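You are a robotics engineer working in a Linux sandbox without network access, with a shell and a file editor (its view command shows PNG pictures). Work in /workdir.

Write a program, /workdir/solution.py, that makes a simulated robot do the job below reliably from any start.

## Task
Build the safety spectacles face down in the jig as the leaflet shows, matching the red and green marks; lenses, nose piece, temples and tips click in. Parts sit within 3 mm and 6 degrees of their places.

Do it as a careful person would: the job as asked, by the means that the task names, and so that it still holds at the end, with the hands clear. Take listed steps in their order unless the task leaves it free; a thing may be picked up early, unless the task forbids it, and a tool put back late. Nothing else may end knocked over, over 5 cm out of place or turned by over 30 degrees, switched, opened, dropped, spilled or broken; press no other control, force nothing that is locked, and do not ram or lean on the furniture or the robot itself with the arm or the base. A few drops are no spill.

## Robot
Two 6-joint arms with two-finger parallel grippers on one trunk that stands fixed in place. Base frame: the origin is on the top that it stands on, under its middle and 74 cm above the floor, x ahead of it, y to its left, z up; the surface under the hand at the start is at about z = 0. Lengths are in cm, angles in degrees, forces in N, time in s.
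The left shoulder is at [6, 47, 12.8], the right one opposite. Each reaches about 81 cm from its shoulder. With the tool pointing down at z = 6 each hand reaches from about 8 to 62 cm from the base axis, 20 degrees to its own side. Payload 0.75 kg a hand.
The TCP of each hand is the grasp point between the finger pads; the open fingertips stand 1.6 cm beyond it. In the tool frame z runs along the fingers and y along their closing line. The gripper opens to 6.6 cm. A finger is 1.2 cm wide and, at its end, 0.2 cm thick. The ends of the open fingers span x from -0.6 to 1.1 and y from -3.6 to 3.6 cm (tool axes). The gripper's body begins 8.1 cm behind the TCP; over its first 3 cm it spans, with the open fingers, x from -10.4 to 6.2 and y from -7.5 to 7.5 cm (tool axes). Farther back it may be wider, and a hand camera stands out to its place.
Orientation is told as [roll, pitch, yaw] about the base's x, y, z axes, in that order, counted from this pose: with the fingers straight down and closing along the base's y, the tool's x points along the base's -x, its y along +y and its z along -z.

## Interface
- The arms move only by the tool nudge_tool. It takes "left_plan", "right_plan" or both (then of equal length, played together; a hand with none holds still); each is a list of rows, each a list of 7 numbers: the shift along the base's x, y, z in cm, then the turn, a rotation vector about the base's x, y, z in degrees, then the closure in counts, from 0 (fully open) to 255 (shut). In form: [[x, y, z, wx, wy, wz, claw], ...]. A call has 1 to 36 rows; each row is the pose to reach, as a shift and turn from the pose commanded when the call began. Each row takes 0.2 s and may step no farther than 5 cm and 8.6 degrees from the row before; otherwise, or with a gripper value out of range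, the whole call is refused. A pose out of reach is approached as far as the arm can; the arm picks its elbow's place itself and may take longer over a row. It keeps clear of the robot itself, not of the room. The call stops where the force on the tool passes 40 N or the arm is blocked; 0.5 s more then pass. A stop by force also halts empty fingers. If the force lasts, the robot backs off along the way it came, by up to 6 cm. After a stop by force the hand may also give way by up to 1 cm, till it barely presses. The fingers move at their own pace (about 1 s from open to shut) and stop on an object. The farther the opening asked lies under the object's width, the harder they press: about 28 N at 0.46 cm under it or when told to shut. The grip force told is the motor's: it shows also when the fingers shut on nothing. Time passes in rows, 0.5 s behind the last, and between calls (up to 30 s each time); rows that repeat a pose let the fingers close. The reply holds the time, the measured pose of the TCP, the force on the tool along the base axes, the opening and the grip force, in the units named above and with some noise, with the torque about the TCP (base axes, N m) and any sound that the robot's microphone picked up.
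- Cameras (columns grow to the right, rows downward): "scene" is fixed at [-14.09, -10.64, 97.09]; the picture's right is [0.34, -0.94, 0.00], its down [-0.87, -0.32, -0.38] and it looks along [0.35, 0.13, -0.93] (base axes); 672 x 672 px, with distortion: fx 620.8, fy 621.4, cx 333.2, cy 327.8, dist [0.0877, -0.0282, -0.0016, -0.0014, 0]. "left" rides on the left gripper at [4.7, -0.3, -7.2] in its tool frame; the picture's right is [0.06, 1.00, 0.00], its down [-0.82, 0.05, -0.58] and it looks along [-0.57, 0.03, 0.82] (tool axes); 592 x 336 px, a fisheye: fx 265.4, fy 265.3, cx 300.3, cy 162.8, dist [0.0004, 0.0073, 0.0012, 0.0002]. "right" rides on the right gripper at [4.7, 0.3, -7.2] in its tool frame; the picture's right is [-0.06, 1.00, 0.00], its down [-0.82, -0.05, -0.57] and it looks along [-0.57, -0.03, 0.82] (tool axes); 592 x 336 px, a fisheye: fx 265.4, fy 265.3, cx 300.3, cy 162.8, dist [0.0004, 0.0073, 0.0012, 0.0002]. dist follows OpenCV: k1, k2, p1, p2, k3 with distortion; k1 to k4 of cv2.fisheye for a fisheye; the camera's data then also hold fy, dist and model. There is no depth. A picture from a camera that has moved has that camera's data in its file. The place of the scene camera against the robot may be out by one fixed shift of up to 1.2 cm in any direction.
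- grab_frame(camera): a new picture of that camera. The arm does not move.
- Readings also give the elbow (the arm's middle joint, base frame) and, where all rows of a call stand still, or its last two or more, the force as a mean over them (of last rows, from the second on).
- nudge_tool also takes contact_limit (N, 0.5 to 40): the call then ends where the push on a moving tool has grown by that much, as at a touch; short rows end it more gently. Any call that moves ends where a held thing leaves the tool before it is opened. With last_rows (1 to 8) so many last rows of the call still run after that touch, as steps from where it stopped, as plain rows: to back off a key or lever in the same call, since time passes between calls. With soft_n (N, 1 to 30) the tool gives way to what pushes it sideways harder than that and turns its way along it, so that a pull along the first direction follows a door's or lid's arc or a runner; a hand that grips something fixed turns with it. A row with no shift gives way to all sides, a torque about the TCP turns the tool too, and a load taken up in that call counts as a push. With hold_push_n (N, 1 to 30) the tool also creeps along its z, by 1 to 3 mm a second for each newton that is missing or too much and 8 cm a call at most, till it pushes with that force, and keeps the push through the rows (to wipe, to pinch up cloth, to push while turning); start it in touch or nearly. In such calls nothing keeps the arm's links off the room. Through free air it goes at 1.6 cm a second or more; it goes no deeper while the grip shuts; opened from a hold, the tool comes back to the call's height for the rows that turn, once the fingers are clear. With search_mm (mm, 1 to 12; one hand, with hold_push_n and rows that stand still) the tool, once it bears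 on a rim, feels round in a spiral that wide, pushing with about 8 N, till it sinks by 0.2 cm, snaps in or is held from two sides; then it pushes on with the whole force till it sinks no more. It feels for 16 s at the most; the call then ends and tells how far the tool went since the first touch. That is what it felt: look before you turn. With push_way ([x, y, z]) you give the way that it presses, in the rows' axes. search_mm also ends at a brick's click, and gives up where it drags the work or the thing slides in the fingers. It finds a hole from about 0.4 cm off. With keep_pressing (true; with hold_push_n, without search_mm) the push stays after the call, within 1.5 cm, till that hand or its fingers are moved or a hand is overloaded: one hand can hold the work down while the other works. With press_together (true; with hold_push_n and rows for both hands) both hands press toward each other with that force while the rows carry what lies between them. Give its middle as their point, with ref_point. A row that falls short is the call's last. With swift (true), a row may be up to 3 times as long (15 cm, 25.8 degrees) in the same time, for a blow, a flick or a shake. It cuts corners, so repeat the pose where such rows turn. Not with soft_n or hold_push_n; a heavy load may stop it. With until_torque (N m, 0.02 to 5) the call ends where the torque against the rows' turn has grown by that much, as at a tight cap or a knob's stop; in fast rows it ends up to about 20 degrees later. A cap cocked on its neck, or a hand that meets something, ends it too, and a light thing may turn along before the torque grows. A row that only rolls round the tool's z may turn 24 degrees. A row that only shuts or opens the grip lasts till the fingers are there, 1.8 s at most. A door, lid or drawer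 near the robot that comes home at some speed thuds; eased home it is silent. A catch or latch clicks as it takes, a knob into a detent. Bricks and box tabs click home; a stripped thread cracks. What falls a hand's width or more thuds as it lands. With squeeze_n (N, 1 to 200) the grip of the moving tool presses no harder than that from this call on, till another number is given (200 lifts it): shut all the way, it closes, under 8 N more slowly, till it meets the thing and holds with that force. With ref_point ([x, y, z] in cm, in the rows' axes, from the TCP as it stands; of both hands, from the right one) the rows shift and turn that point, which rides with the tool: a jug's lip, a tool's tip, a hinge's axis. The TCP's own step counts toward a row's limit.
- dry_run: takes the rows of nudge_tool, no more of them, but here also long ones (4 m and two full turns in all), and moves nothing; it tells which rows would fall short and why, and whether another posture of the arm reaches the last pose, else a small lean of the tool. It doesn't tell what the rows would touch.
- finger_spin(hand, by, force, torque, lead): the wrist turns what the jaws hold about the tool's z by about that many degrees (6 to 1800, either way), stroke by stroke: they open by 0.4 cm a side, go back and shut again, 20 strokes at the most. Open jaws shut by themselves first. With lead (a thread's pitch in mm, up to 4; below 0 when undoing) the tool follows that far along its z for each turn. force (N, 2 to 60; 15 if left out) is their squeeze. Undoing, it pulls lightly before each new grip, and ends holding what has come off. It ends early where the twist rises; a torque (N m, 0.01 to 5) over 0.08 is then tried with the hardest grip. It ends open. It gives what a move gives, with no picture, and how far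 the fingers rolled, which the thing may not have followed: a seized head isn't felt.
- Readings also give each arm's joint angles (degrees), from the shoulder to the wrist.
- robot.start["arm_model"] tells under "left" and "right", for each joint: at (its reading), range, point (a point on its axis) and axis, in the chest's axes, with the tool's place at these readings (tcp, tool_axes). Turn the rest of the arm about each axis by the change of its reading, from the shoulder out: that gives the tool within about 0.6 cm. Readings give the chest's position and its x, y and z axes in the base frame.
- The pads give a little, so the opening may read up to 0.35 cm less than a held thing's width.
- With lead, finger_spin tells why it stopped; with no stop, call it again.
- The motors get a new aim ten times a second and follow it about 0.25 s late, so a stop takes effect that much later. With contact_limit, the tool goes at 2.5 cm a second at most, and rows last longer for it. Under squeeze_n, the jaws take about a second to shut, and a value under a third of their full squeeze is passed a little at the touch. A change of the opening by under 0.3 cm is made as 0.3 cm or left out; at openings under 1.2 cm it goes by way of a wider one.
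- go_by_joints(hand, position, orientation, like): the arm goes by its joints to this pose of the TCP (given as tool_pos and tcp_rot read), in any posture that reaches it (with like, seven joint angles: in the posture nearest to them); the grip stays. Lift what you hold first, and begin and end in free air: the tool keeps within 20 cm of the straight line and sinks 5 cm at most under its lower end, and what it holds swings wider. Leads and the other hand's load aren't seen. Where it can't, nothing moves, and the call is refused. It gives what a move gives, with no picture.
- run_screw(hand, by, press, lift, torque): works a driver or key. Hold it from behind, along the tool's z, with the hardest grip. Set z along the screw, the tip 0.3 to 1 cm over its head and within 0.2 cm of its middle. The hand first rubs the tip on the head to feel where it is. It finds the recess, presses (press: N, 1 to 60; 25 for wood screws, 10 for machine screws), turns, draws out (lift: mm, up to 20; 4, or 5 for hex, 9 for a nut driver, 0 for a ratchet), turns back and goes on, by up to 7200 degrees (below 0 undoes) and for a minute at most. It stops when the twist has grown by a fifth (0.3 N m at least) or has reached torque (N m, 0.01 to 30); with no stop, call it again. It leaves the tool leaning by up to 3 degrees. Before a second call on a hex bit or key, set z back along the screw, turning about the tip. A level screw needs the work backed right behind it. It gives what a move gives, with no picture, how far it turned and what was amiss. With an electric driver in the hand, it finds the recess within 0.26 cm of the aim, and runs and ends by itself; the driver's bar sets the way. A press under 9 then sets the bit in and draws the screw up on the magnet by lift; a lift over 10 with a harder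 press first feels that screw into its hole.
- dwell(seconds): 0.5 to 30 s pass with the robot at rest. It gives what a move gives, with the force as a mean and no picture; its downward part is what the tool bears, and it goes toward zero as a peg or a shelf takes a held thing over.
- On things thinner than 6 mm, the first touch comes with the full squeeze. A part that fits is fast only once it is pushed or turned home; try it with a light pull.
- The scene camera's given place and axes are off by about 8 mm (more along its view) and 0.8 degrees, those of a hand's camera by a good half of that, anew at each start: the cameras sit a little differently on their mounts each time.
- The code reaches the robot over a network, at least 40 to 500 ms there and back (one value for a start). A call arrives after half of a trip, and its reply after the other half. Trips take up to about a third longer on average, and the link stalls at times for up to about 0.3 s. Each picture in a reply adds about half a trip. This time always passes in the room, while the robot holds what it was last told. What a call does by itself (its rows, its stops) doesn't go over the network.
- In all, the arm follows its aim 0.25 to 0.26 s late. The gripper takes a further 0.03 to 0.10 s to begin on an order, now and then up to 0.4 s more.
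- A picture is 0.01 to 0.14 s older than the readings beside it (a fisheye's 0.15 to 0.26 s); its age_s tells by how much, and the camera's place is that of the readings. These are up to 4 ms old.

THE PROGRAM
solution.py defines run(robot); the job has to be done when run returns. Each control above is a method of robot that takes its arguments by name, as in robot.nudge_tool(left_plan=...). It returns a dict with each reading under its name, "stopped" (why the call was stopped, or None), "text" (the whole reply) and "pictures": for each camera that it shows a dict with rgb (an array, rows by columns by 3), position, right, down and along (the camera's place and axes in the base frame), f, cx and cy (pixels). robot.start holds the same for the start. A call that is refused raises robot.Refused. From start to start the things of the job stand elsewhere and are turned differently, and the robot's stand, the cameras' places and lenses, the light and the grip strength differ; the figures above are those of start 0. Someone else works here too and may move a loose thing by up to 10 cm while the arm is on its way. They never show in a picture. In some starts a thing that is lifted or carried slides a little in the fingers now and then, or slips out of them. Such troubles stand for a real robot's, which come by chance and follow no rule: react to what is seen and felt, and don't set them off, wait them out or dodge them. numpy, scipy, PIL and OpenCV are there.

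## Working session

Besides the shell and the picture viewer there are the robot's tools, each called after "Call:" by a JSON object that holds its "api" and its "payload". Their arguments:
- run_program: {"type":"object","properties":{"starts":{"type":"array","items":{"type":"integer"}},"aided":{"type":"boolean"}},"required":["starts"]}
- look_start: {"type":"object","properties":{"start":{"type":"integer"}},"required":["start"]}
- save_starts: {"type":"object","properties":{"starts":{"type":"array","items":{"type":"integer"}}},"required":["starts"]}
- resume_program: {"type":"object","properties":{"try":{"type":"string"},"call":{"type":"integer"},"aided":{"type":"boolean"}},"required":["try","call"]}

Start 0 reads:
time_s: 0.0
left_tool_pos: [33.48, 11.59, 22.25]
left_tcp_rot: [0.6, 0.4, -0.1]
left_contact_force: [-0.1, -0.6, -0.6]
left_wrist_torque: [0.04, 0.01, 0.0]
left_grip_width: 6.61
left_finger_force: 0.1
left_joint angles: [52.2, 18.6, 0.0, 65.9, 0.0, 96.2, 52.1]
left_elbow: [15.31, 34.99, 39.33]
right_tool_pos: [32.13, -14.99, 27.57]
right_tcp_rot: [-0.4, 0.4, 0.1]
right_contact_force: [-0.7, 0.2, 0.4]
right_wrist_torque: [0.02, 0.02, -0.03]
right_grip_width: 6.61
right_finger_force: 0.0
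right_joint angles: [50.8, 12.5, 0.0, 64.5, 0.1, 103.6, 50.6]
right_elbow: [13.8, -37.5, 40.81]
chest position: [-0.02, 0.02, 12.8]
chest axes: [[1.0, 0.0, 0.0], [0.0, 1.0, 0.0], [0.0, 0.0, 1.0]]
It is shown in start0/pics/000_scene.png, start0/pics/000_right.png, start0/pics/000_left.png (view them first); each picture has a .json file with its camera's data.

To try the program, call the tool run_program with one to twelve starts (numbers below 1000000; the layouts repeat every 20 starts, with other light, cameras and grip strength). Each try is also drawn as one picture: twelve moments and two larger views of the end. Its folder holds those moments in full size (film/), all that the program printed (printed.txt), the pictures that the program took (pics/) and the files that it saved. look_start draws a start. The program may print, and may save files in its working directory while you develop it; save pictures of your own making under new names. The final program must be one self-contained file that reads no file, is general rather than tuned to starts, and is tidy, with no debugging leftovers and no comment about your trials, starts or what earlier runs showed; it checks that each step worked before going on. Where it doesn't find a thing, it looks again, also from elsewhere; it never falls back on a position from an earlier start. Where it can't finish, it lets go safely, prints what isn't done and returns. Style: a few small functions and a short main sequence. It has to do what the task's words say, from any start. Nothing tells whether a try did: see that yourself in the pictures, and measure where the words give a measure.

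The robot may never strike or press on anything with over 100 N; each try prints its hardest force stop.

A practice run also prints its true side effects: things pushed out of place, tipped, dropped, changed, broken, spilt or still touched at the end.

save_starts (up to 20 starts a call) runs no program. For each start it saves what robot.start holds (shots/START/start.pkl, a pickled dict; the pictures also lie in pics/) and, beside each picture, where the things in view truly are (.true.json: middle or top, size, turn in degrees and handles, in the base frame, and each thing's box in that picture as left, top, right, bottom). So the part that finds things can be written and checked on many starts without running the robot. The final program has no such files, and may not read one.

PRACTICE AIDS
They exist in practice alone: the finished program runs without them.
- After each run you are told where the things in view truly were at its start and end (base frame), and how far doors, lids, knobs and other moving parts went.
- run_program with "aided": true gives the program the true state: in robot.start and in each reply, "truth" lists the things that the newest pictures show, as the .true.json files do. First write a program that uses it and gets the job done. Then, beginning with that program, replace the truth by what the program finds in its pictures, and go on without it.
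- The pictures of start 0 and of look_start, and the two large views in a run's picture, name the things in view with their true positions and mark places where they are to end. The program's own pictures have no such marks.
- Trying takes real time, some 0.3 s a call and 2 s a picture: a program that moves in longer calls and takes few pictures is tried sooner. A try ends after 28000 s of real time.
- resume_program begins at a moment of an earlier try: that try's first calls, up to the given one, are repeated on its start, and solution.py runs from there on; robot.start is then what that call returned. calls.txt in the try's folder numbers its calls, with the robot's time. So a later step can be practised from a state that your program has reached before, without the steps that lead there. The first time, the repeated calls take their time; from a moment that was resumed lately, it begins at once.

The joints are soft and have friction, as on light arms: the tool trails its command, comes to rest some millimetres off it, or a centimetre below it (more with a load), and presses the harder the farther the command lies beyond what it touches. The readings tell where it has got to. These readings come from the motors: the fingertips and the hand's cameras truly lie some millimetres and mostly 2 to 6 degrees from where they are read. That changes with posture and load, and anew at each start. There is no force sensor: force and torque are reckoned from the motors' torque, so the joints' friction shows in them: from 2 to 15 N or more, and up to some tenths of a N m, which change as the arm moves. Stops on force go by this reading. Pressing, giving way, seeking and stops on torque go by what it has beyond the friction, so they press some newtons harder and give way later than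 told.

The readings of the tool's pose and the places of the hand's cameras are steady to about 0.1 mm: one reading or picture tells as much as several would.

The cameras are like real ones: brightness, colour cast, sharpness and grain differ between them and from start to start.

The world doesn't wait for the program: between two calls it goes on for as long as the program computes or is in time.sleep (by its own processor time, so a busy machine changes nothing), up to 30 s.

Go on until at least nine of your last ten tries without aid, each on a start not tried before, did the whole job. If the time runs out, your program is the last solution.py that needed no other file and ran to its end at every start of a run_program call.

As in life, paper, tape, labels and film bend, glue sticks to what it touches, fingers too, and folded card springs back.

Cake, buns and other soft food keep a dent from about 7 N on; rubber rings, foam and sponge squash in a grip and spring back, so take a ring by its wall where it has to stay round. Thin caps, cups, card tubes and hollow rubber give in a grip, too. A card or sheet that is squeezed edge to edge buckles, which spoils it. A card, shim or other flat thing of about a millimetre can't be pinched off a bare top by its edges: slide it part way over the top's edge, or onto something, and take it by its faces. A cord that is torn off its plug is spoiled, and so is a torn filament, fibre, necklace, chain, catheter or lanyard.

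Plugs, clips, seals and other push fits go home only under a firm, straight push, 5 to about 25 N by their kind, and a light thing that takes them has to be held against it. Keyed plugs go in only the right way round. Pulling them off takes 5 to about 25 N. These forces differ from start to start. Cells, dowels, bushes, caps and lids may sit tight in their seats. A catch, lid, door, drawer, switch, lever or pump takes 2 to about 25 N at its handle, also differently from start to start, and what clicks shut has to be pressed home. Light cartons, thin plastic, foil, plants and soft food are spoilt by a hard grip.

```bash
cd /workdir; ls -laR . | head -50; cat start0/pics/*.json; nproc; free -g; python3 -c "import cv2, numpy, scipy; print(cv2.__version__, numpy.__version__, scipy.__version__)"; pip list 2>/dev/null
```

```text
.:
total 16
drwxr-xr-x  4 agent agent 4096 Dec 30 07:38 .
drwxr-xr-x 22 root  root  4096 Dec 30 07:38 ..
drwxr-xr-x  2 agent agent 4096 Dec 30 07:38 pics
drwxr-xr-x  3 agent agent 4096 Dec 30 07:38 start0

./pics:
total 8
drwxr-xr-x 2 agent agent 4096 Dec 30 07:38 .
drwxr-xr-x 4 agent agent 4096 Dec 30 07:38 ..

./start0:
total 12
drwxr-xr-x 3 agent agent 4096 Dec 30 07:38 .
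drwxr-xr-x 4 agent agent 4096 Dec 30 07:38 ..
drwxr-xr-x 2 agent agent 4096 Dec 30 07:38 pics

./start0/pics:
total 1216
drwxr-xr-x 2 agent agent   4096 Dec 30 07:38 .
drwxr-xr-x 3 agent agent   4096 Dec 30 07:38 ..
-rw-r--r-- 1 agent agent    268 Jan  1  1970 000_left.json
-rw-r--r-- 1 agent agent 251969 Jan  1  1970 000_left.png
-rw-r--r-- 1 agent agent    271 Jan  1  1970 000_right.json
-rw-r--r-- 1 agent agent 286072 Jan  1  1970 000_right.png
-rw-r--r-- 1 agent agent    277 Jan  1  1970 000_scene.json
-rw-r--r-- 1 agent agent 682378 Jan  1  1970 000_scene.png
{"position": [28.72, 11.35, 29.39], "right": [-0.0587, 0.9982, 0.0103], "down": [0.8205, 0.0423, 0.57], "along": [0.5685, 0.0419, -0.8216], "f": 265.4, "cx": 300.3, "cy": 162.8, "fy": 265.3, "dist": [0.0004, 0.0073, 0.0012, 0.0002], "model": "fisheye", "age_s": 0.205}{"position": [27.41, -14.58, 34.69], "right": [0.0577, 0.9983, -0.0075], "down": [0.8212, -0.0432, 0.569], "along": [0.5677, -0.039, -0.8223], "f": 265.4, "cx": 300.3, "cy": 162.8, "fy": 265.3, "dist": [0.0004, 0.0073, 0.0012, 0.0002], "model": "fisheye", "age_s": 0.224}{"position": [-14.09, -10.64, 97.09], "right": [0.3445, -0.9388, 0.0], "down": [-0.8698, -0.3192, -0.3761], "along": [0.3531, 0.1296, -0.9266], "f": 620.8, "cx": 333.2, "cy": 327.8, "fy": 621.4, "dist": [0.0877, -0.0282, -0.0016, -0.0014, 0], "model": "radial", "age_s": 0.035}2
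               total        used        free      shared  buff/cache   available
Mem:               3           0           3           0           0           3
Swap:              0           0           0
4.12.0 2.3.5 1.16.1
```

View /workdir/start0/pics/000_scene.png

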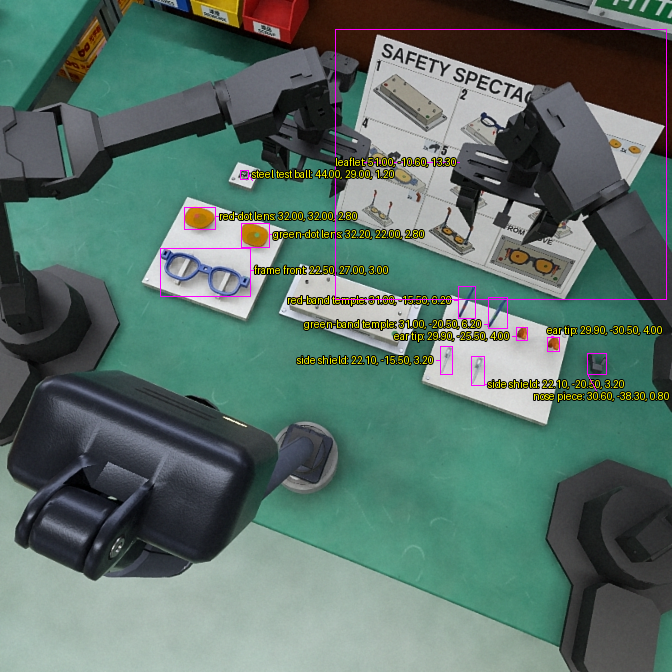

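View /workdir/start0/pics/000_left.png

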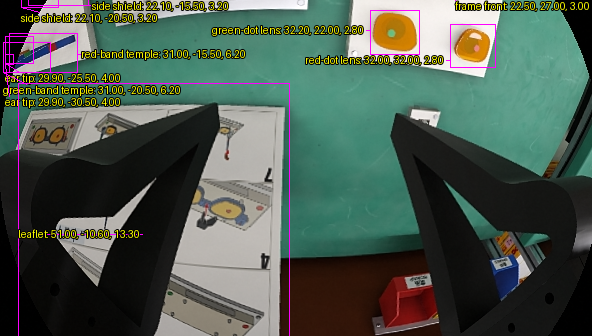

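View /workdir/start0/pics/000_right.png

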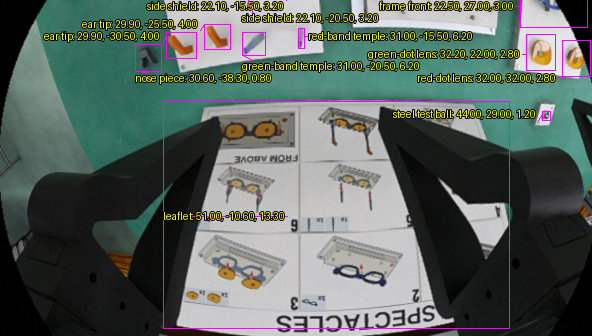

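Call:
{"api": "save_starts", "payload": {"starts": [0,1,2,3,4,5,6,7,8,9,10,11,12,13,14,15,16,17,18,19]}}

```text
shots/0: start.pkl, pics/000_scene.true.json, pics/000_right.true.json, pics/000_left.true.json
shots/1: start.pkl, pics/000_scene.true.json, pics/000_right.true.json, pics/000_left.true.json
shots/2: start.pkl, pics/000_scene.true.json, pics/000_right.true.json, pics/000_left.true.json
shots/3: start.pkl, pics/000_scene.true.json, pics/000_right.true.json, pics/000_left.true.json
shots/4: start.pkl, pics/000_scene.true.json, pics/000_right.true.json, pics/000_left.true.json
shots/5: start.pkl, pics/000_scene.true.json, pics/000_right.true.json, pics/000_left.true.json
shots/6: start.pkl, pics/000_scene.true.json, pics/000_right.true.json, pics/000_left.true.json
shots/7: start.pkl, pics/000_scene.true.json, pics/000_right.true.json, pics/000_left.true.json
shots/8: start.pkl, pics/000_scene.true.json, pics/000_right.true.json, pics/000_left.true.json
shots/9: start.pkl, pics/000_scene.true.json, pics/000_right.true.json, pics/000_left.true.json
shots/10: start.pkl, pics/000_scene.true.json, pics/000_right.true.json, pics/000_left.true.json
shots/11: start.pkl, pics/000_scene.true.json, pics/000_right.true.json, pics/000_left.true.json
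shots/12: start.pkl, pics/000_scene.true.json, pics/000_right.true.json, pics/000_left.true.json
shots/13: start.pkl, pics/000_scene.true.json, pics/000_right.true.json, pics/000_left.true.json
shots/14: start.pkl, pics/000_scene.true.json, pics/000_right.true.json, pics/000_left.true.json
shots/15: start.pkl, pics/000_scene.true.json, pics/000_right.true.json, pics/000_left.true.json
shots/16: start.pkl, pics/000_scene.true.json, pics/000_right.true.json, pics/000_left.true.json
shots/17: start.pkl, pics/000_scene.true.json, pics/000_right.true.json, pics/000_left.true.json
shots/18: start.pkl, pics/000_scene.true.json, pics/000_right.true.json, pics/000_left.true.json
shots/19: start.pkl, pics/000_scene.true.json, pics/000_right.true.json, pics/000_left.true.json
```

```bash
cd /workdir; ls shots/0 shots/0/pics; cat shots/0/pics/000_scene.true.json; echo; python3 -c "
import pickle
s=pickle.load(open('shots/0/start.pkl','rb'))
for k,v in s.items():
    if k=='pictures':
        for c,p in v.items(): print(c,{a:(b if a!='rgb' else b.shape) for a,b in p.items()})
    else: print(k,repr(v))
"
```

```text
shots/0:
pics
start.pkl

shots/0/pics:
000_left.json
000_left.png
000_left.true.json
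000_right.json
000_right.png
000_right.true.json
000_scene.json
000_scene.png
000_scene.true.json
{"time_s": 0.0, "things": [{"name": "frame front", "centre": [22.5, 27.0, 3.0], "size": [15.6, 4.8, 1.1], "yaw": -90.0, "tilt": 0, "foot_top_z": [2.4, 3.5], "box": [160, 248, 250, 296]}, {"name": "side shield", "centre": [22.1, -15.5, 3.2], "size": [0.8, 4.0, 3.6], "yaw": -90.0, "tilt": 0, "foot_top_z": [1.4, 5.0], "box": [440, 346, 452, 374]}, {"name": "side shield", "centre": [22.1, -20.5, 3.2], "size": [0.8, 4.0, 3.6], "yaw": -90.0, "tilt": 0, "foot_top_z": [1.4, 5.0], "box": [471, 356, 484, 385]}, {"name": "red-dot lens", "centre": [32.0, 32.0, 2.8], "size": [4.9, 3.9, 0.5], "yaw": -90.0, "tilt": 0, "foot_top_z": [2.6, 3.1], "box": [184, 207, 215, 229]}, {"name": "red-band temple", "centre": [31.0, -15.5, 6.2], "size": [0.4, 0.9, 11.2], "yaw": -90.0, "tilt": 0, "foot_top_z": [0.6, 11.8], "box": [458, 286, 475, 318]}, {"name": "ear tip", "centre": [29.9, -25.5, 4.0], "size": [0.7, 3.0, 5.2], "yaw": -90.0, "tilt": 3, "foot_top_z": [1.3, 6.7], "box": [516, 327, 527, 340]}, {"name": "green-dot lens", "centre": [32.2, 22.0, 2.8], "size": [4.9, 3.9, 0.5], "yaw": -92.0, "tilt": 0, "foot_top_z": [2.6, 3.1], "box": [241, 223, 269, 247]}, {"name": "green-band temple", "centre": [31.0, -20.5, 6.2], "size": [0.4, 0.9, 11.2], "yaw": -90.0, "tilt": 0, "foot_top_z": [0.6, 11.8], "box": [488, 297, 507, 328]}, {"name": "ear tip", "centre": [29.9, -30.5, 4.0], "size": [0.7, 3.0, 5.2], "yaw": -90.0, "tilt": 3, "foot_top_z": [1.3, 6.7], "box": [547, 337, 559, 351]}, {"name": "nose piece", "centre": [30.6, -38.3, 0.8], "size": [2.7, 3.0, 2.0], "yaw": 94.0, "tilt": 14, "foot_top_z": [-0.5, 2.1], "box": [587, 353, 606, 374]}, {"name": "leaflet", "centre": [51.0, -10.6, 13.3], "size": [42.0, 19.3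, 26.5], "yaw": -93.0, "tilt": 0, "foot_top_z": [0.0, 26.5], "box": [335, 29, 666, 299]}, {"name": "steel test ball", "centre": [44.0, 29.0, 1.2], "size": [1.6, 1.6, 1.6], "yaw": -90.0, "tilt": 0, "foot_top_z": [0.4, 2.0], "box": [240, 170, 248, 179]}]}
stopped None
text 'time_s: 0.0\nleft_tool_pos: [33.48, 11.59, 22.25]\nleft_tcp_rot: [0.6, 0.4, -0.1]\nleft_contact_force: [-0.1, -0.6, -0.6]\nleft_wrist_torque: [0.04, 0.01, 0.0]\nleft_grip_width: 6.61\nleft_finger_force: 0.1\nleft_joint angles: [52.2, 18.6, 0.0, 65.9, 0.0, 96.2, 52.1]\nleft_elbow: [15.31, 34.99, 39.33]\nright_tool_pos: [32.13, -14.99, 27.57]\nright_tcp_rot: [-0.4, 0.4, 0.1]\nright_contact_force: [-0.7, 0.2, 0.4]\nright_wrist_torque: [0.02, 0.02, -0.03]\nright_grip_width: 6.61\nright_finger_force: 0.0\nright_joint angles: [50.8, 12.5, 0.0, 64.5, 0.1, 103.6, 50.6]\nright_elbow: [13.8, -37.5, 40.81]\nchest position: [-0.02, 0.02, 12.8]\nchest axes: [[1.0, 0.0, 0.0], [0.0, 1.0, 0.0], [0.0, 0.0, 1.0]]'
time_s 0.0
left_tool_pos [33.48, 11.59, 22.25]
left_tcp_rot [0.6, 0.4, -0.1]
left_contact_force [-0.1, -0.6, -0.6]
left_wrist_torque [0.04, 0.01, 0.0]
left_grip_width 6.61
left_finger_force 0.1
left_joint angles [52.2, 18.6, 0.0, 65.9, 0.0, 96.2, 52.1]
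left_elbow [15.31, 34.99, 39.33]
right_tool_pos [32.13, -14.99, 27.57]
right_tcp_rot [-0.4, 0.4, 0.1]
right_contact_force [-0.7, 0.2, 0.4]
right_wrist_torque [0.02, 0.02, -0.03]
right_grip_width 6.61
right_finger_force 0.0
right_joint angles [50.8, 12.5, 0.0, 64.5, 0.1, 103.6, 50.6]
right_elbow [13.8, -37.5, 40.81]
chest position [-0.02, 0.02, 12.8]
chest axes [[1.0, 0.0, 0.0], [0.0, 1.0, 0.0], [0.0, 0.0, 1.0]]
scene {'position': array([-14.09, -10.64,  97.09]), 'right': array([ 0.3445, -0.9388,  0.    ]), 'down': array([-0.8698, -0.3192, -0.3761]), 'along': array([ 0.3531,  0.1296, -0.9266]), 'f': 620.8, 'cx': 333.2, 'cy': 327.8, 'fy': 621.4, 'dist': array([ 0.0877, -0.0282, -0.0016, -0.0014,  0.    ]), 'model': 'radial', 'age_s': 0.035, 'rgb': (672, 672, 3)}
right {'position': array([ 27.41, -14.58,  34.69]), 'right': array([ 0.0577,  0.9983, -0.0075]), 'down': array([ 0.8212, -0.0432,  0.569 ]), 'along': array([ 0.5677, -0.039 , -0.8223]), 'f': 265.4, 'cx': 300.3, 'cy': 162.8, 'fy': 265.3, 'dist': array([0.0004, 0.0073, 0.0012, 0.0002]), 'model': 'fisheye', 'age_s': 0.224, 'rgb': (336, 592, 3)}
left {'position': array([28.72, 11.35, 29.39]), 'right': array([-0.0587,  0.9982,  0.0103]), 'down': array([0.8205, 0.0423, 0.57  ]), 'along': array([ 0.5685,  0.0419, -0.8216]), 'f': 265.4, 'cx': 300.3, 'cy': 162.8, 'fy': 265.3, 'dist': array([0.0004, 0.0073, 0.0012, 0.0002]), 'model': 'fisheye', 'age_s': 0.205, 'rgb': (336, 592, 3)}
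arm_model {'left': {'at': [52.18, 18.57, 0.0, 65.89, -0.02, 96.24, 52.08], 'range': [[-175.0, 175.0], [-104.0, 70.0], [0.0, 0.0], [2.0, 178.0], [-175.0, 175.0], [-105.0, 126.0], [-175.0, 175.0]], 'point': [[6.0, 47.0, -4.8], [6.0, 47.0, 0.0], [6.0, 47.0, 0.0], [15.32, 34.99, 26.54], [27.53, 19.27, 28.48], [33.63, 11.4, 29.44], [33.55, 11.51, 18.97]], 'axis': [[0.0, 0.0, -1.0], [0.79, 0.6132, 0.0], [0.0, 0.0, 0.0], [0.79, 0.6132, 0.0], [-0.6103, 0.7863, -0.0965], [0.7899, 0.6132, 0.0003], [0.0072, -0.0098, 0.9999]], 'slides': [False, False, False, False, False, False, False], 'tcp': [33.49, 11.6, 9.47], 'tool_axes': [[-1.0, 0.0009, 0.0064], [0.001, 1.0, 0.0098], [-0.0064, 0.0098, -0.9999]]}, 'right': {'at': [50.76, 12.52, 0.0, 64.48, 0.1, 103.62, 50.63], 'range': [[-175.0, 175.0], [-104.0, 70.0], [0.0, 0.0], [2.0, 178.0], [-175.0, 175.0], [-105.0, 126.0], [-175.0, 175.0]], 'point': [[6.0, -47.0, -4.8], [6.0, -47.0, 0.0], [6.0, -47.0, 0.0], [13.79, -37.46, 28.0], [26.12, -22.36, 32.5], [32.28, -14.82, 34.74], [32.2, -14.9, 24.27]], 'axis': [[0.0, 0.0, 1.0], [-0.7745, 0.6325, 0.0], [0.0, 0.0, 0.0], [-0.7745, 0.6325, 0.0], [0.6163, 0.7547, 0.2249], [-0.7748, 0.6322, 0.0016], [-0.0082, -0.0075, -0.9999]], 'slides': [False, False, False, False, False, False, False], 'tcp': [32.13, -14.97, 14.77], 'tool_axes': [[-1.0, -0.0019, 0.0074], [-0.002, 1.0, -0.0074], [-0.0074, -0.0075, -0.9999]]}}
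```

```bash
cd /workdir; python3 -c "
import cv2,numpy as np
for g in range(0,20,4):
    ims=[cv2.imread(f'shots/{i}/pics/000_scene.png') for i in range(g,g+4)]
    cv2.imwrite(f'/tmp/g{g}.png',np.vstack([np.hstack(ims[:2]),np.hstack(ims[2:])]))
"
```

```text
(no output)
```

View /tmp/g0.png

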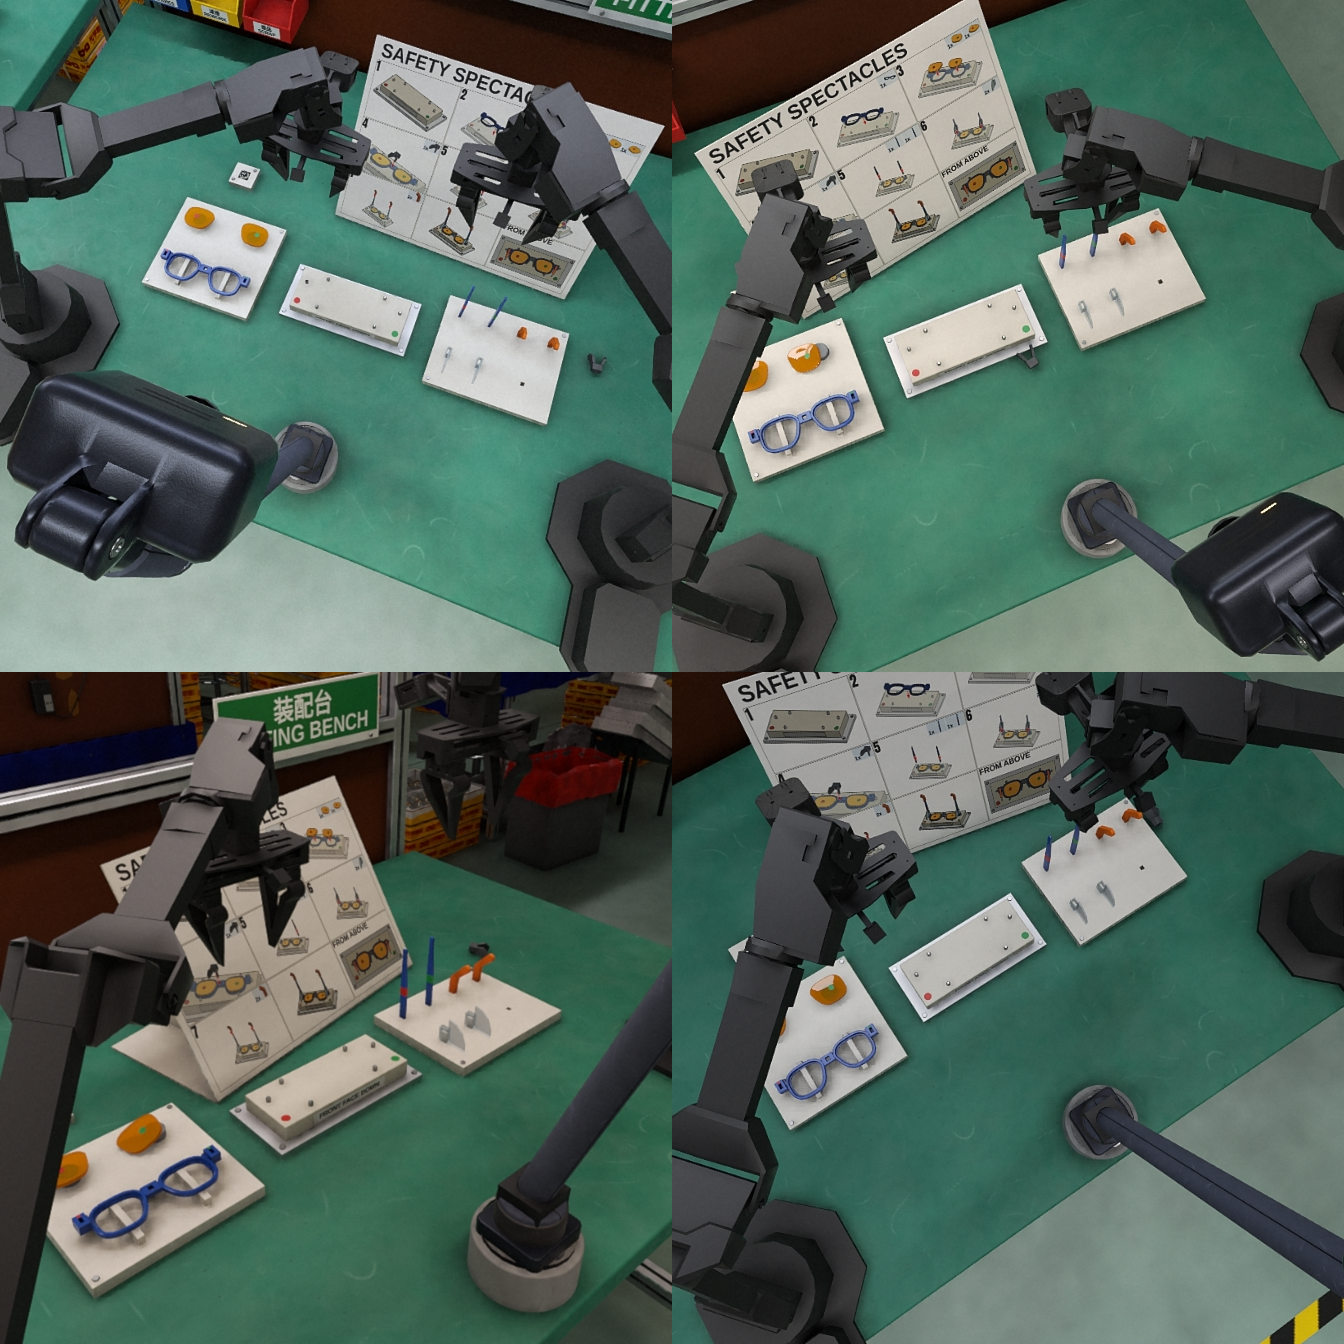

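View /tmp/g4.png

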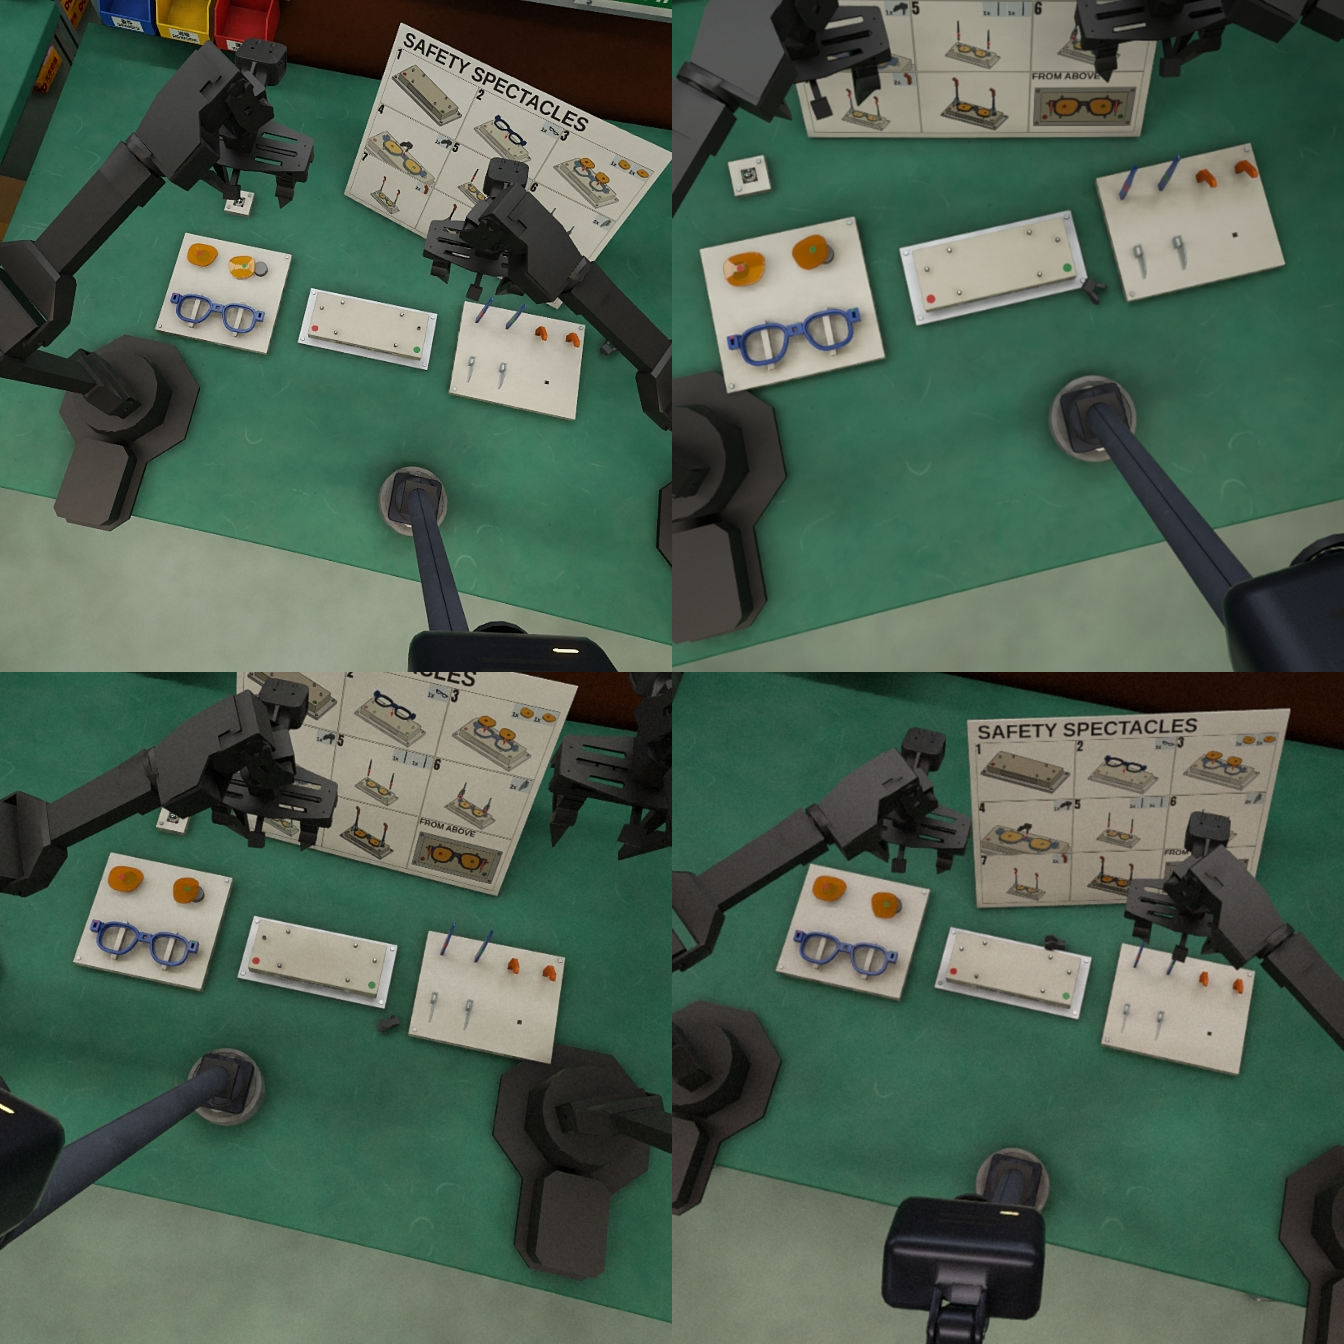

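View /tmp/g8.png

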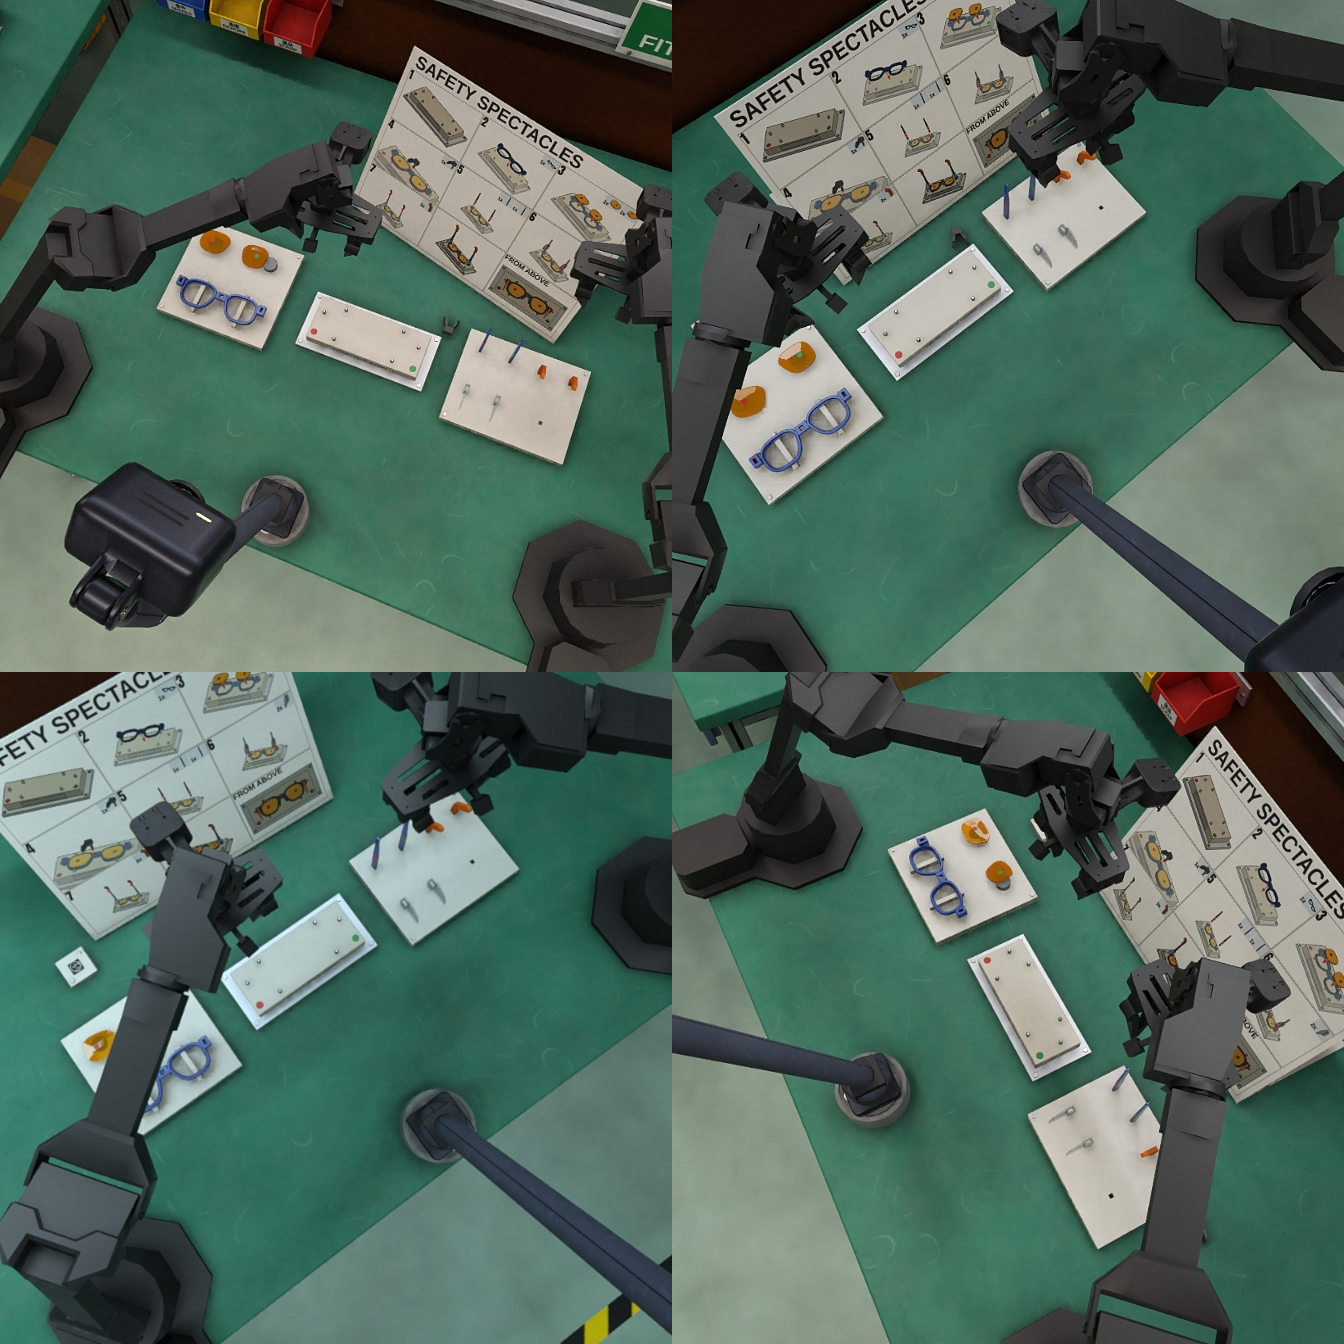

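```bash
cd /workdir; python3 -c "
import json,pickle
for i in range(20):
    th={}
    for c in ['scene','left','right']:
        for t in json.load(open(f'shots/{i}/pics/000_{c}.true.json'))['things']:
            th[(t['name'],tuple(t['centre']))]=t
    s=pickle.load(open(f'shots/{i}/start.pkl','rb'))
    print(i,'cam',s['scene']['position'] if 'scene' in s else s['pictures']['scene']['position'], s['left_tool_pos'],s['right_tool_pos'], s['chest position'])
    print('   '+' | '.join(f\"{t['name'][:9]} {t['centre']} {t['yaw']:.0f} {t['tilt']}\" for k,t in sorted(th.items())))
"
```

```text
0 cam [-14.09 -10.64  97.09] [33.48, 11.59, 22.25] [32.13, -14.99, 27.57] [-0.02, 0.02, 12.8]
   ear tip [29.9, -30.5, 4.0] -90 3 | ear tip [29.9, -25.5, 4.0] -90 3 | frame fro [22.5, 27.0, 3.0] -90 0 | green-ban [31.0, -20.5, 6.2] -90 0 | green-dot [32.2, 22.0, 2.8] -92 0 | leaflet [51.0, -10.6, 13.3] -93 0 | nose piec [30.6, -38.3, 0.8] 94 14 | red-band  [31.0, -15.5, 6.2] -90 0 | red-dot l [32.0, 32.0, 2.8] -90 0 | side shie [22.1, -20.5, 3.2] -90 0 | side shie [22.1, -15.5, 3.2] -90 0 | steel tes [44.0, 29.0, 1.2] -90 0
1 cam [-11.12  17.01 127.04] [35.36, 22.46, 24.69] [33.55, -11.41, 22.25] [0.01, -0.01, 12.78]
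   ear tip [34.9, -25.5, 4.0] -90 3 | ear tip [34.9, -20.5, 4.0] -90 3 | frame fro [27.5, 32.0, 3.0] -90 0 | green-ban [36.0, -15.5, 6.2] -90 0 | green-dot [36.8, 29.4, 2.4] -101 22 | leaflet [57.1, 9.1, 13.3] -78 0 | nose piec [24.8, -0.4, 1.1] 101 6 | red-band  [36.0, -10.5, 6.2] -90 0 | red-dot l [36.9, 36.9, 2.8] -90 0 | side shie [27.1, -15.5, 3.2] -90 0 | side shie [27.1, -10.5, 3.2] -90 0 | steel tes [49.0, 34.0, 1.2] -90 0
2 cam [-29.91  48.33  62.24] [35.17, 4.6, 22.21] [28.0, -21.75, 31.18] [-0.02, -0.02, 12.81]
   ear tip [34.9, -35.5, 4.0] -90 3 | ear tip [34.9, -30.5, 4.0] -90 3 | frame fro [28.0, 22.0, 3.0] -91 0 | green-ban [36.0, -25.5, 6.2] -90 0 | green-dot [37.0, 18.8, 2.6] -98 27 | leaflet [52.0, -10.9, 13.3] -79 0 | nose piec [42.7, -44.0, 0.8] -57 14 | red-band  [36.0, -20.5, 6.2] -90 0 | red-dot l [37.0, 27.0, 2.8] -90 0 | side shie [27.1, -25.5, 3.2] -90 0 | side shie [27.1, -20.5, 3.2] -90 0
3 cam [ 4.02 14.45 98.04] [32.95, 13.16, 27.24] [30.38, -18.21, 25.81] [-0.01, -0.0, 12.81]
   ear tip [34.9, -30.5, 4.0] -90 3 | ear tip [34.9, -25.5, 4.0] -90 3 | frame fro [27.5, 27.0, 3.0] -90 0 | green-ban [36.0, -20.5, 6.2] -90 0 | green-dot [37.0, 22.0, 2.8] -90 0 | leaflet [58.1, -8.0, 13.3] -101 0 | nose piec [34.0, -34.7, 1.0] 94 38 | red-band  [36.0, -15.5, 6.2] -90 0 | red-dot l [37.0, 31.4, 2.8] -99 0 | side shie [27.1, -20.5, 3.2] -90 0 | side shie [27.1, -15.5, 3.2] -90 0
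4 cam [ -5.5   11.5  101.56] [30.23, 29.03, 33.57] [29.03, -0.73, 22.1] [-0.01, 0.01, 12.79]
   ear tip [29.9, -20.5, 4.0] -90 3 | ear tip [29.9, -15.5, 4.0] -90 3 | frame fro [22.5, 37.0, 3.0] -90 0 | green-ban [31.0, -10.5, 6.2] -90 0 | green-dot [31.5, 35.2, 2.3] -81 17 | leaflet [52.1, -1.7, 13.3] -109 0 | nose piec [31.3, -27.3, 0.8] 49 14 | red-band  [31.0, -5.5, 6.2] -90 0 | red-dot l [32.0, 42.0, 2.8] -90 0 | side shie [22.1, -10.5, 3.2] -90 0 | side shie [22.1, -5.5, 3.2] -90 0 | steel tes [44.0, 39.0, 1.2] -90 0
5 cam [-0.17 12.8  98.89] [36.43, 20.71, 22.38] [33.61, -11.18, 22.29] [-0.0, 0.0, 12.8]
   ear tip [24.9, -25.5, 4.0] -90 3 | ear tip [24.9, -20.5, 4.0] -90 3 | frame fro [17.5, 32.0, 3.0] -90 0 | green-ban [26.0, -15.5, 6.2] -90 0 | green-dot [27.2, 28.4, 2.7] -84 26 | leaflet [47.4, 3.4, 13.3] -103 0 | nose piec [15.4, -4.2, 1.2] -42 34 | red-band  [26.0, -10.5, 6.2] -90 0 | red-dot l [27.0, 36.3, 2.8] -89 0 | side shie [17.1, -15.5, 3.2] -90 0 | side shie [17.1, -10.5, 3.2] -90 0 | steel tes [39.0, 34.0, 1.2] -90 0
6 cam [-10.49 -17.07  94.39] [29.0, -0.43, 22.04] [28.81, -35.4, 33.5] [0.01, 0.01, 12.81]
   ear tip [24.9, -40.5, 4.0] -90 3 | ear tip [24.9, -35.5, 4.0] -90 3 | frame fro [17.5, 17.0, 3.0] -90 0 | green-ban [26.0, -30.5, 6.2] -90 0 | green-dot [26.9, 13.4, 2.7] -93 31 | leaflet [48.0, -11.7, 13.3] -94 0 | nose piec [14.0, -19.9, 1.1] 115 90 | red-band  [26.0, -25.5, 6.2] -90 0 | red-dot l [26.6, 22.4, 2.8] -88 0 | side shie [17.1, -30.5, 3.2] -90 0 | side shie [17.1, -25.5, 3.2] -90 0 | steel tes [39.0, 19.0, 1.2] -90 0
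7 cam [-12.39  -3.17 127.79] [35.86, 21.64, 22.38] [32.55, -14.0, 22.34] [0.0, -0.01, 12.8]
   ear tip [34.9, -25.5, 4.0] -90 3 | ear tip [34.9, -20.5, 4.0] -90 3 | frame fro [27.5, 32.0, 3.0] -90 0 | green-ban [36.0, -15.5, 6.2] -90 0 | green-dot [36.3, 28.3, 2.7] -94 33 | leaflet [54.8, -3.0, 13.3] -75 0 | nose piec [36.7, 1.9, 1.0] -170 38 | red-band  [36.0, -10.5, 6.2] -90 0 | red-dot l [37.0, 37.0, 2.8] -90 0 | side shie [27.1, -15.5, 3.2] -90 0 | side shie [27.1, -10.5, 3.2] -90 0 | steel tes [49.0, 34.0, 1.2] -90 0
8 cam [-12.37 -15.49 129.41] [34.93, 6.33, 24.35] [38.78, -33.66, 26.41] [-0.0, 0.01, 12.81]
   ear tip [34.9, -35.5, 4.0] -90 3 | ear tip [34.9, -30.5, 4.0] -90 3 | frame fro [27.5, 22.0, 3.0] -90 0 | green-ban [36.0, -25.5, 6.2] -90 0 | green-dot [37.2, 20.0, 2.3] -93 18 | leaflet [56.8, -13.7, 13.3] -106 0 | nose piec [38.2, -14.6, 0.8] 92 14 | red-band  [36.0, -20.5, 6.2] -90 0 | red-dot l [37.0, 27.0, 2.8] -90 0 | side shie [27.1, -25.5, 3.2] -90 0 | side shie [27.1, -20.5, 3.2] -90 0 | steel tes [49.0, 24.0, 1.2] -90 0
9 cam [ 3.09  8.74 95.85] [34.42, 8.44, 22.29] [27.61, -22.24, 30.48] [-0.01, -0.0, 12.8]
   ear tip [34.9, -35.5, 4.0] -90 3 | ear tip [34.9, -30.5, 4.0] -90 3 | frame fro [27.5, 22.0, 3.0] -90 0 | green-ban [36.0, -25.5, 6.2] -90 0 | green-dot [37.0, 17.0, 2.8] -90 0 | leaflet [52.8, -15.4, 13.3] -89 0 | nose piec [38.3, -12.9, 0.8] -113 14 | red-band  [36.0, -20.5, 6.2] -90 0 | red-dot l [36.1, 25.6, 2.6] -100 29 | side shie [27.1, -25.5, 3.2] -90 0 | side shie [27.1, -20.5, 3.2] -90 0 | steel tes [49.0, 24.0, 1.2] -90 0
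10 cam [ 8.61 12.17 99.59] [34.21, 9.29, 22.26] [30.09, -18.73, 27.44] [0.02, 0.02, 12.79]
   ear tip [34.9, -30.5, 4.0] -90 3 | ear tip [34.9, -25.5, 4.0] -90 3 | frame fro [27.5, 27.0, 3.0] -90 0 | green-ban [36.0, -20.5, 6.2] -90 0 | green-dot [37.5, 25.2, 2.3] -89 17 | leaflet [59.5, 3.3, 13.3] -93 0 | nose piec [40.7, -29.8, 0.8] -165 14 | red-band  [36.0, -15.5, 6.2] -90 0 | red-dot l [36.6, 31.9, 2.8] -99 0 | side shie [27.1, -20.5, 3.2] -90 0 | side shie [27.1, -15.5, 3.2] -90 0 | steel tes [49.0, 29.0, 1.2] -90 0
11 cam [  4.87 -28.82  97.9 ] [34.47, 8.22, 24.56] [31.43, -16.48, 22.41] [0.01, -0.01, 12.78]
   ear tip [29.9, -30.5, 4.0] -90 3 | ear tip [29.9, -25.5, 4.0] -90 3 | frame fro [22.5, 27.0, 3.0] -90 0 | green-ban [31.0, -20.5, 6.2] -90 0 | green-dot [32.0, 23.8, 2.6] -86 25 | leaflet [55.2, -4.0, 13.3] -90 0 | nose piec [31.2, -37.0, 0.8] -32 14 | red-band  [31.0, -15.5, 6.2] -90 0 | red-dot l [32.0, 32.0, 2.8] -90 0 | side shie [22.1, -20.5, 3.2] -90 0 | side shie [22.1, -15.5, 3.2] -90 0 | steel tes [44.0, 29.0, 1.2] -90 0
12 cam [-13.39   9.34  95.67] [33.55, 11.28, 22.34] [26.4, -12.06, 28.15] [0.01, -0.0, 12.79]
   ear tip [24.9, -30.5, 4.0] -90 3 | ear tip [24.9, -25.5, 4.0] -90 3 | frame fro [17.5, 27.0, 3.0] -90 0 | green-ban [26.0, -20.5, 6.2] -90 0 | green-dot [26.5, 22.5, 2.8] -88 0 | leaflet [46.2, -6.9, 13.3] -106 0 | nose piec [8.6, 4.8, 0.8] -158 14 | red-band  [26.0, -15.5, 6.2] -90 0 | red-dot l [27.0, 32.0, 2.8] -90 0 | side shie [17.1, -20.5, 3.2] -90 0 | side shie [17.1, -15.5, 3.2] -90 0 | steel tes [39.0, 29.0, 1.2] -90 0
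13 cam [-57.83 144.47 136.82] [35.18, 4.16, 22.21] [34.95, -22.96, 22.41] [0.02, 0.01, 12.82]
   ear tip [29.9, -35.5, 4.0] -90 3 | ear tip [29.9, -30.5, 4.0] -90 3 | frame fro [22.5, 22.0, 3.0] -90 0 | green-ban [31.0, -25.5, 6.2] -90 0 | green-dot [31.7, 18.6, 2.6] -95 28 | leaflet [54.0, -8.5, 13.3] -96 0 | red-band  [31.0, -20.5, 6.2] -90 0 | red-dot l [32.0, 27.0, 2.8] -90 0 | side shie [22.1, -25.5, 3.2] -90 0 | side shie [22.1, -20.5, 3.2] -90 0 | steel tes [44.0, 24.0, 1.2] -90 0
14 cam [ -3.97  32.64 127.51] [28.97, 1.37, 22.14] [41.42, -31.02, 22.4] [-0.01, 0.0, 12.79]
   ear tip [29.9, -35.5, 4.0] -90 3 | ear tip [29.9, -30.5, 4.0] -90 3 | frame fro [22.5, 22.0, 3.0] -90 0 | green-ban [31.0, -25.5, 6.2] -90 0 | green-dot [32.4, 19.2, 2.5] -91 20 | leaflet [50.8, -6.1, 13.3] -105 0 | nose piec [8.5, -13.7, 0.8] -8 14 | red-band  [31.0, -20.5, 6.2] -90 0 | red-dot l [31.4, 27.4, 2.8] -88 0 | side shie [22.1, -25.5, 3.2] -90 0 | side shie [22.1, -20.5, 3.2] -90 0 | steel tes [44.0, 24.0, 1.2] -90 0
15 cam [10.52 34.55 93.39] [32.24, 14.78, 26.07] [33.55, -11.38, 22.33] [0.0, -0.0, 12.8]
   ear tip [34.9, -25.5, 4.0] -90 3 | ear tip [34.9, -20.5, 4.0] -90 3 | frame fro [27.5, 32.0, 3.0] -90 0 | green-ban [36.0, -15.5, 6.2] -90 0 | green-dot [36.6, 28.4, 2.7] -89 30 | leaflet [57.6, 4.1, 13.3] -100 0 | nose piec [15.7, 7.7, 0.8] -101 14 | red-band  [36.0, -10.5, 6.2] -90 0 | red-dot l [36.2, 35.8, 2.7] -91 33 | side shie [27.1, -15.5, 3.2] -90 0 | side shie [27.1, -10.5, 3.2] -90 0 | steel tes [49.0, 34.0, 1.2] -90 0
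16 cam [-27.3  -38.45  64.04] [30.19, 18.52, 26.02] [28.34, -6.22, 27.54] [0.01, 0.02, 12.82]
   ear tip [29.9, -25.5, 4.0] -90 3 | ear tip [29.9, -20.5, 4.0] -90 3 | frame fro [22.5, 32.0, 3.0] -90 0 | green-ban [31.0, -15.5, 6.2] -90 0 | green-dot [31.7, 30.0, 2.3] -90 18 | leaflet [52.6, -3.1, 13.3] -90 0 | nose piec [37.2, -1.2, 0.8] 80 14 | red-band  [31.0, -10.5, 6.2] -90 0 | red-dot l [31.6, 36.5, 2.8] -88 0 | side shie [22.1, -15.5, 3.2] -90 0 | side shie [22.1, -10.5, 3.2] -90 0 | steel tes [44.0, 34.0, 1.2] -90 0
17 cam [-49.47  56.16  90.44] [35.33, 22.51, 22.44] [28.15, -6.97, 27.28] [0.01, 0.01, 12.8]
   ear tip [34.9, -25.5, 4.0] -90 3 | ear tip [34.9, -20.5, 4.0] -90 3 | frame fro [27.5, 32.0, 3.0] -90 0 | green-ban [36.0, -15.5, 6.2] -90 0 | green-dot [37.0, 27.0, 2.8] -90 0 | leaflet [59.3, -0.9, 13.3] -75 0 | nose piec [21.6, 0.8, 0.8] 146 14 | red-band  [36.0, -10.5, 6.2] -90 0 | red-dot l [37.5, 36.0, 2.8] -90 0 | side shie [27.1, -15.5, 3.2] -90 0 | side shie [27.1, -10.5, 3.2] -90 0 | steel tes [49.0, 34.0, 1.2] -90 0
18 cam [-19.61  40.1   80.47] [34.41, 8.54, 22.27] [30.32, -18.39, 28.38] [-0.01, -0.0, 12.79]
   ear tip [29.9, -30.5, 4.0] -90 3 | ear tip [29.9, -25.5, 4.0] -90 3 | frame fro [22.5, 27.0, 3.0] -90 0 | green-ban [31.0, -20.5, 6.2] -90 0 | green-dot [31.9, 22.1, 2.8] -90 0 | leaflet [53.1, -7.5, 13.3] -86 0 | nose piec [38.1, -27.1, 0.8] -112 14 | red-band  [31.0, -15.5, 6.2] -90 0 | red-dot l [32.0, 32.0, 2.8] -90 0 | side shie [22.1, -20.5, 3.2] -90 0 | side shie [22.1, -15.5, 3.2] -90 0 | steel tes [44.0, 29.0, 1.2] -90 0
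19 cam [ -4.9    0.89 129.7 ] [35.21, 4.09, 22.22] [33.96, -24.44, 22.44] [-0.0, 0.01, 12.8]
   ear tip [34.9, -35.5, 4.0] -90 3 | ear tip [34.9, -30.5, 4.0] -90 3 | frame fro [27.5, 22.0, 3.0] -90 0 | green-ban [36.0, -25.5, 6.2] -90 0 | green-dot [36.7, 17.9, 2.8] -86 0 | leaflet [57.0, -3.6, 13.3] -98 0 | nose piec [15.1, -9.1, 0.8] -17 14 | red-band  [36.0, -20.5, 6.2] -90 0 | red-dot l [37.0, 27.0, 2.8] -90 0 | side shie [27.1, -25.5, 3.2] -90 0 | side shie [27.1, -20.5, 3.2] -90 0 | steel tes [49.0, 24.0, 1.2] -90 0
```

```bash
cd /workdir; python3 -c "
import cv2,numpy as np
im=cv2.imread('shots/2/pics/000_scene.png')
a=cv2.resize(im[240:640,20:600],None,fx=2.6,fy=2.6,interpolation=cv2.INTER_CUBIC)
cv2.imwrite('/tmp/a.png',a)
ims=[cv2.imread(f'shots/{i}/pics/000_scene.png') for i in range(12,20)]
cv2.imwrite('/tmp/g12.png',np.vstack([np.hstack(ims[:2]),np.hstack(ims[2:4])]))
cv2.imwrite('/tmp/g16.png',np.vstack([np.hstack(ims[4:6]),np.hstack(ims[6:8])]))
"
```

```text
(no output)
```

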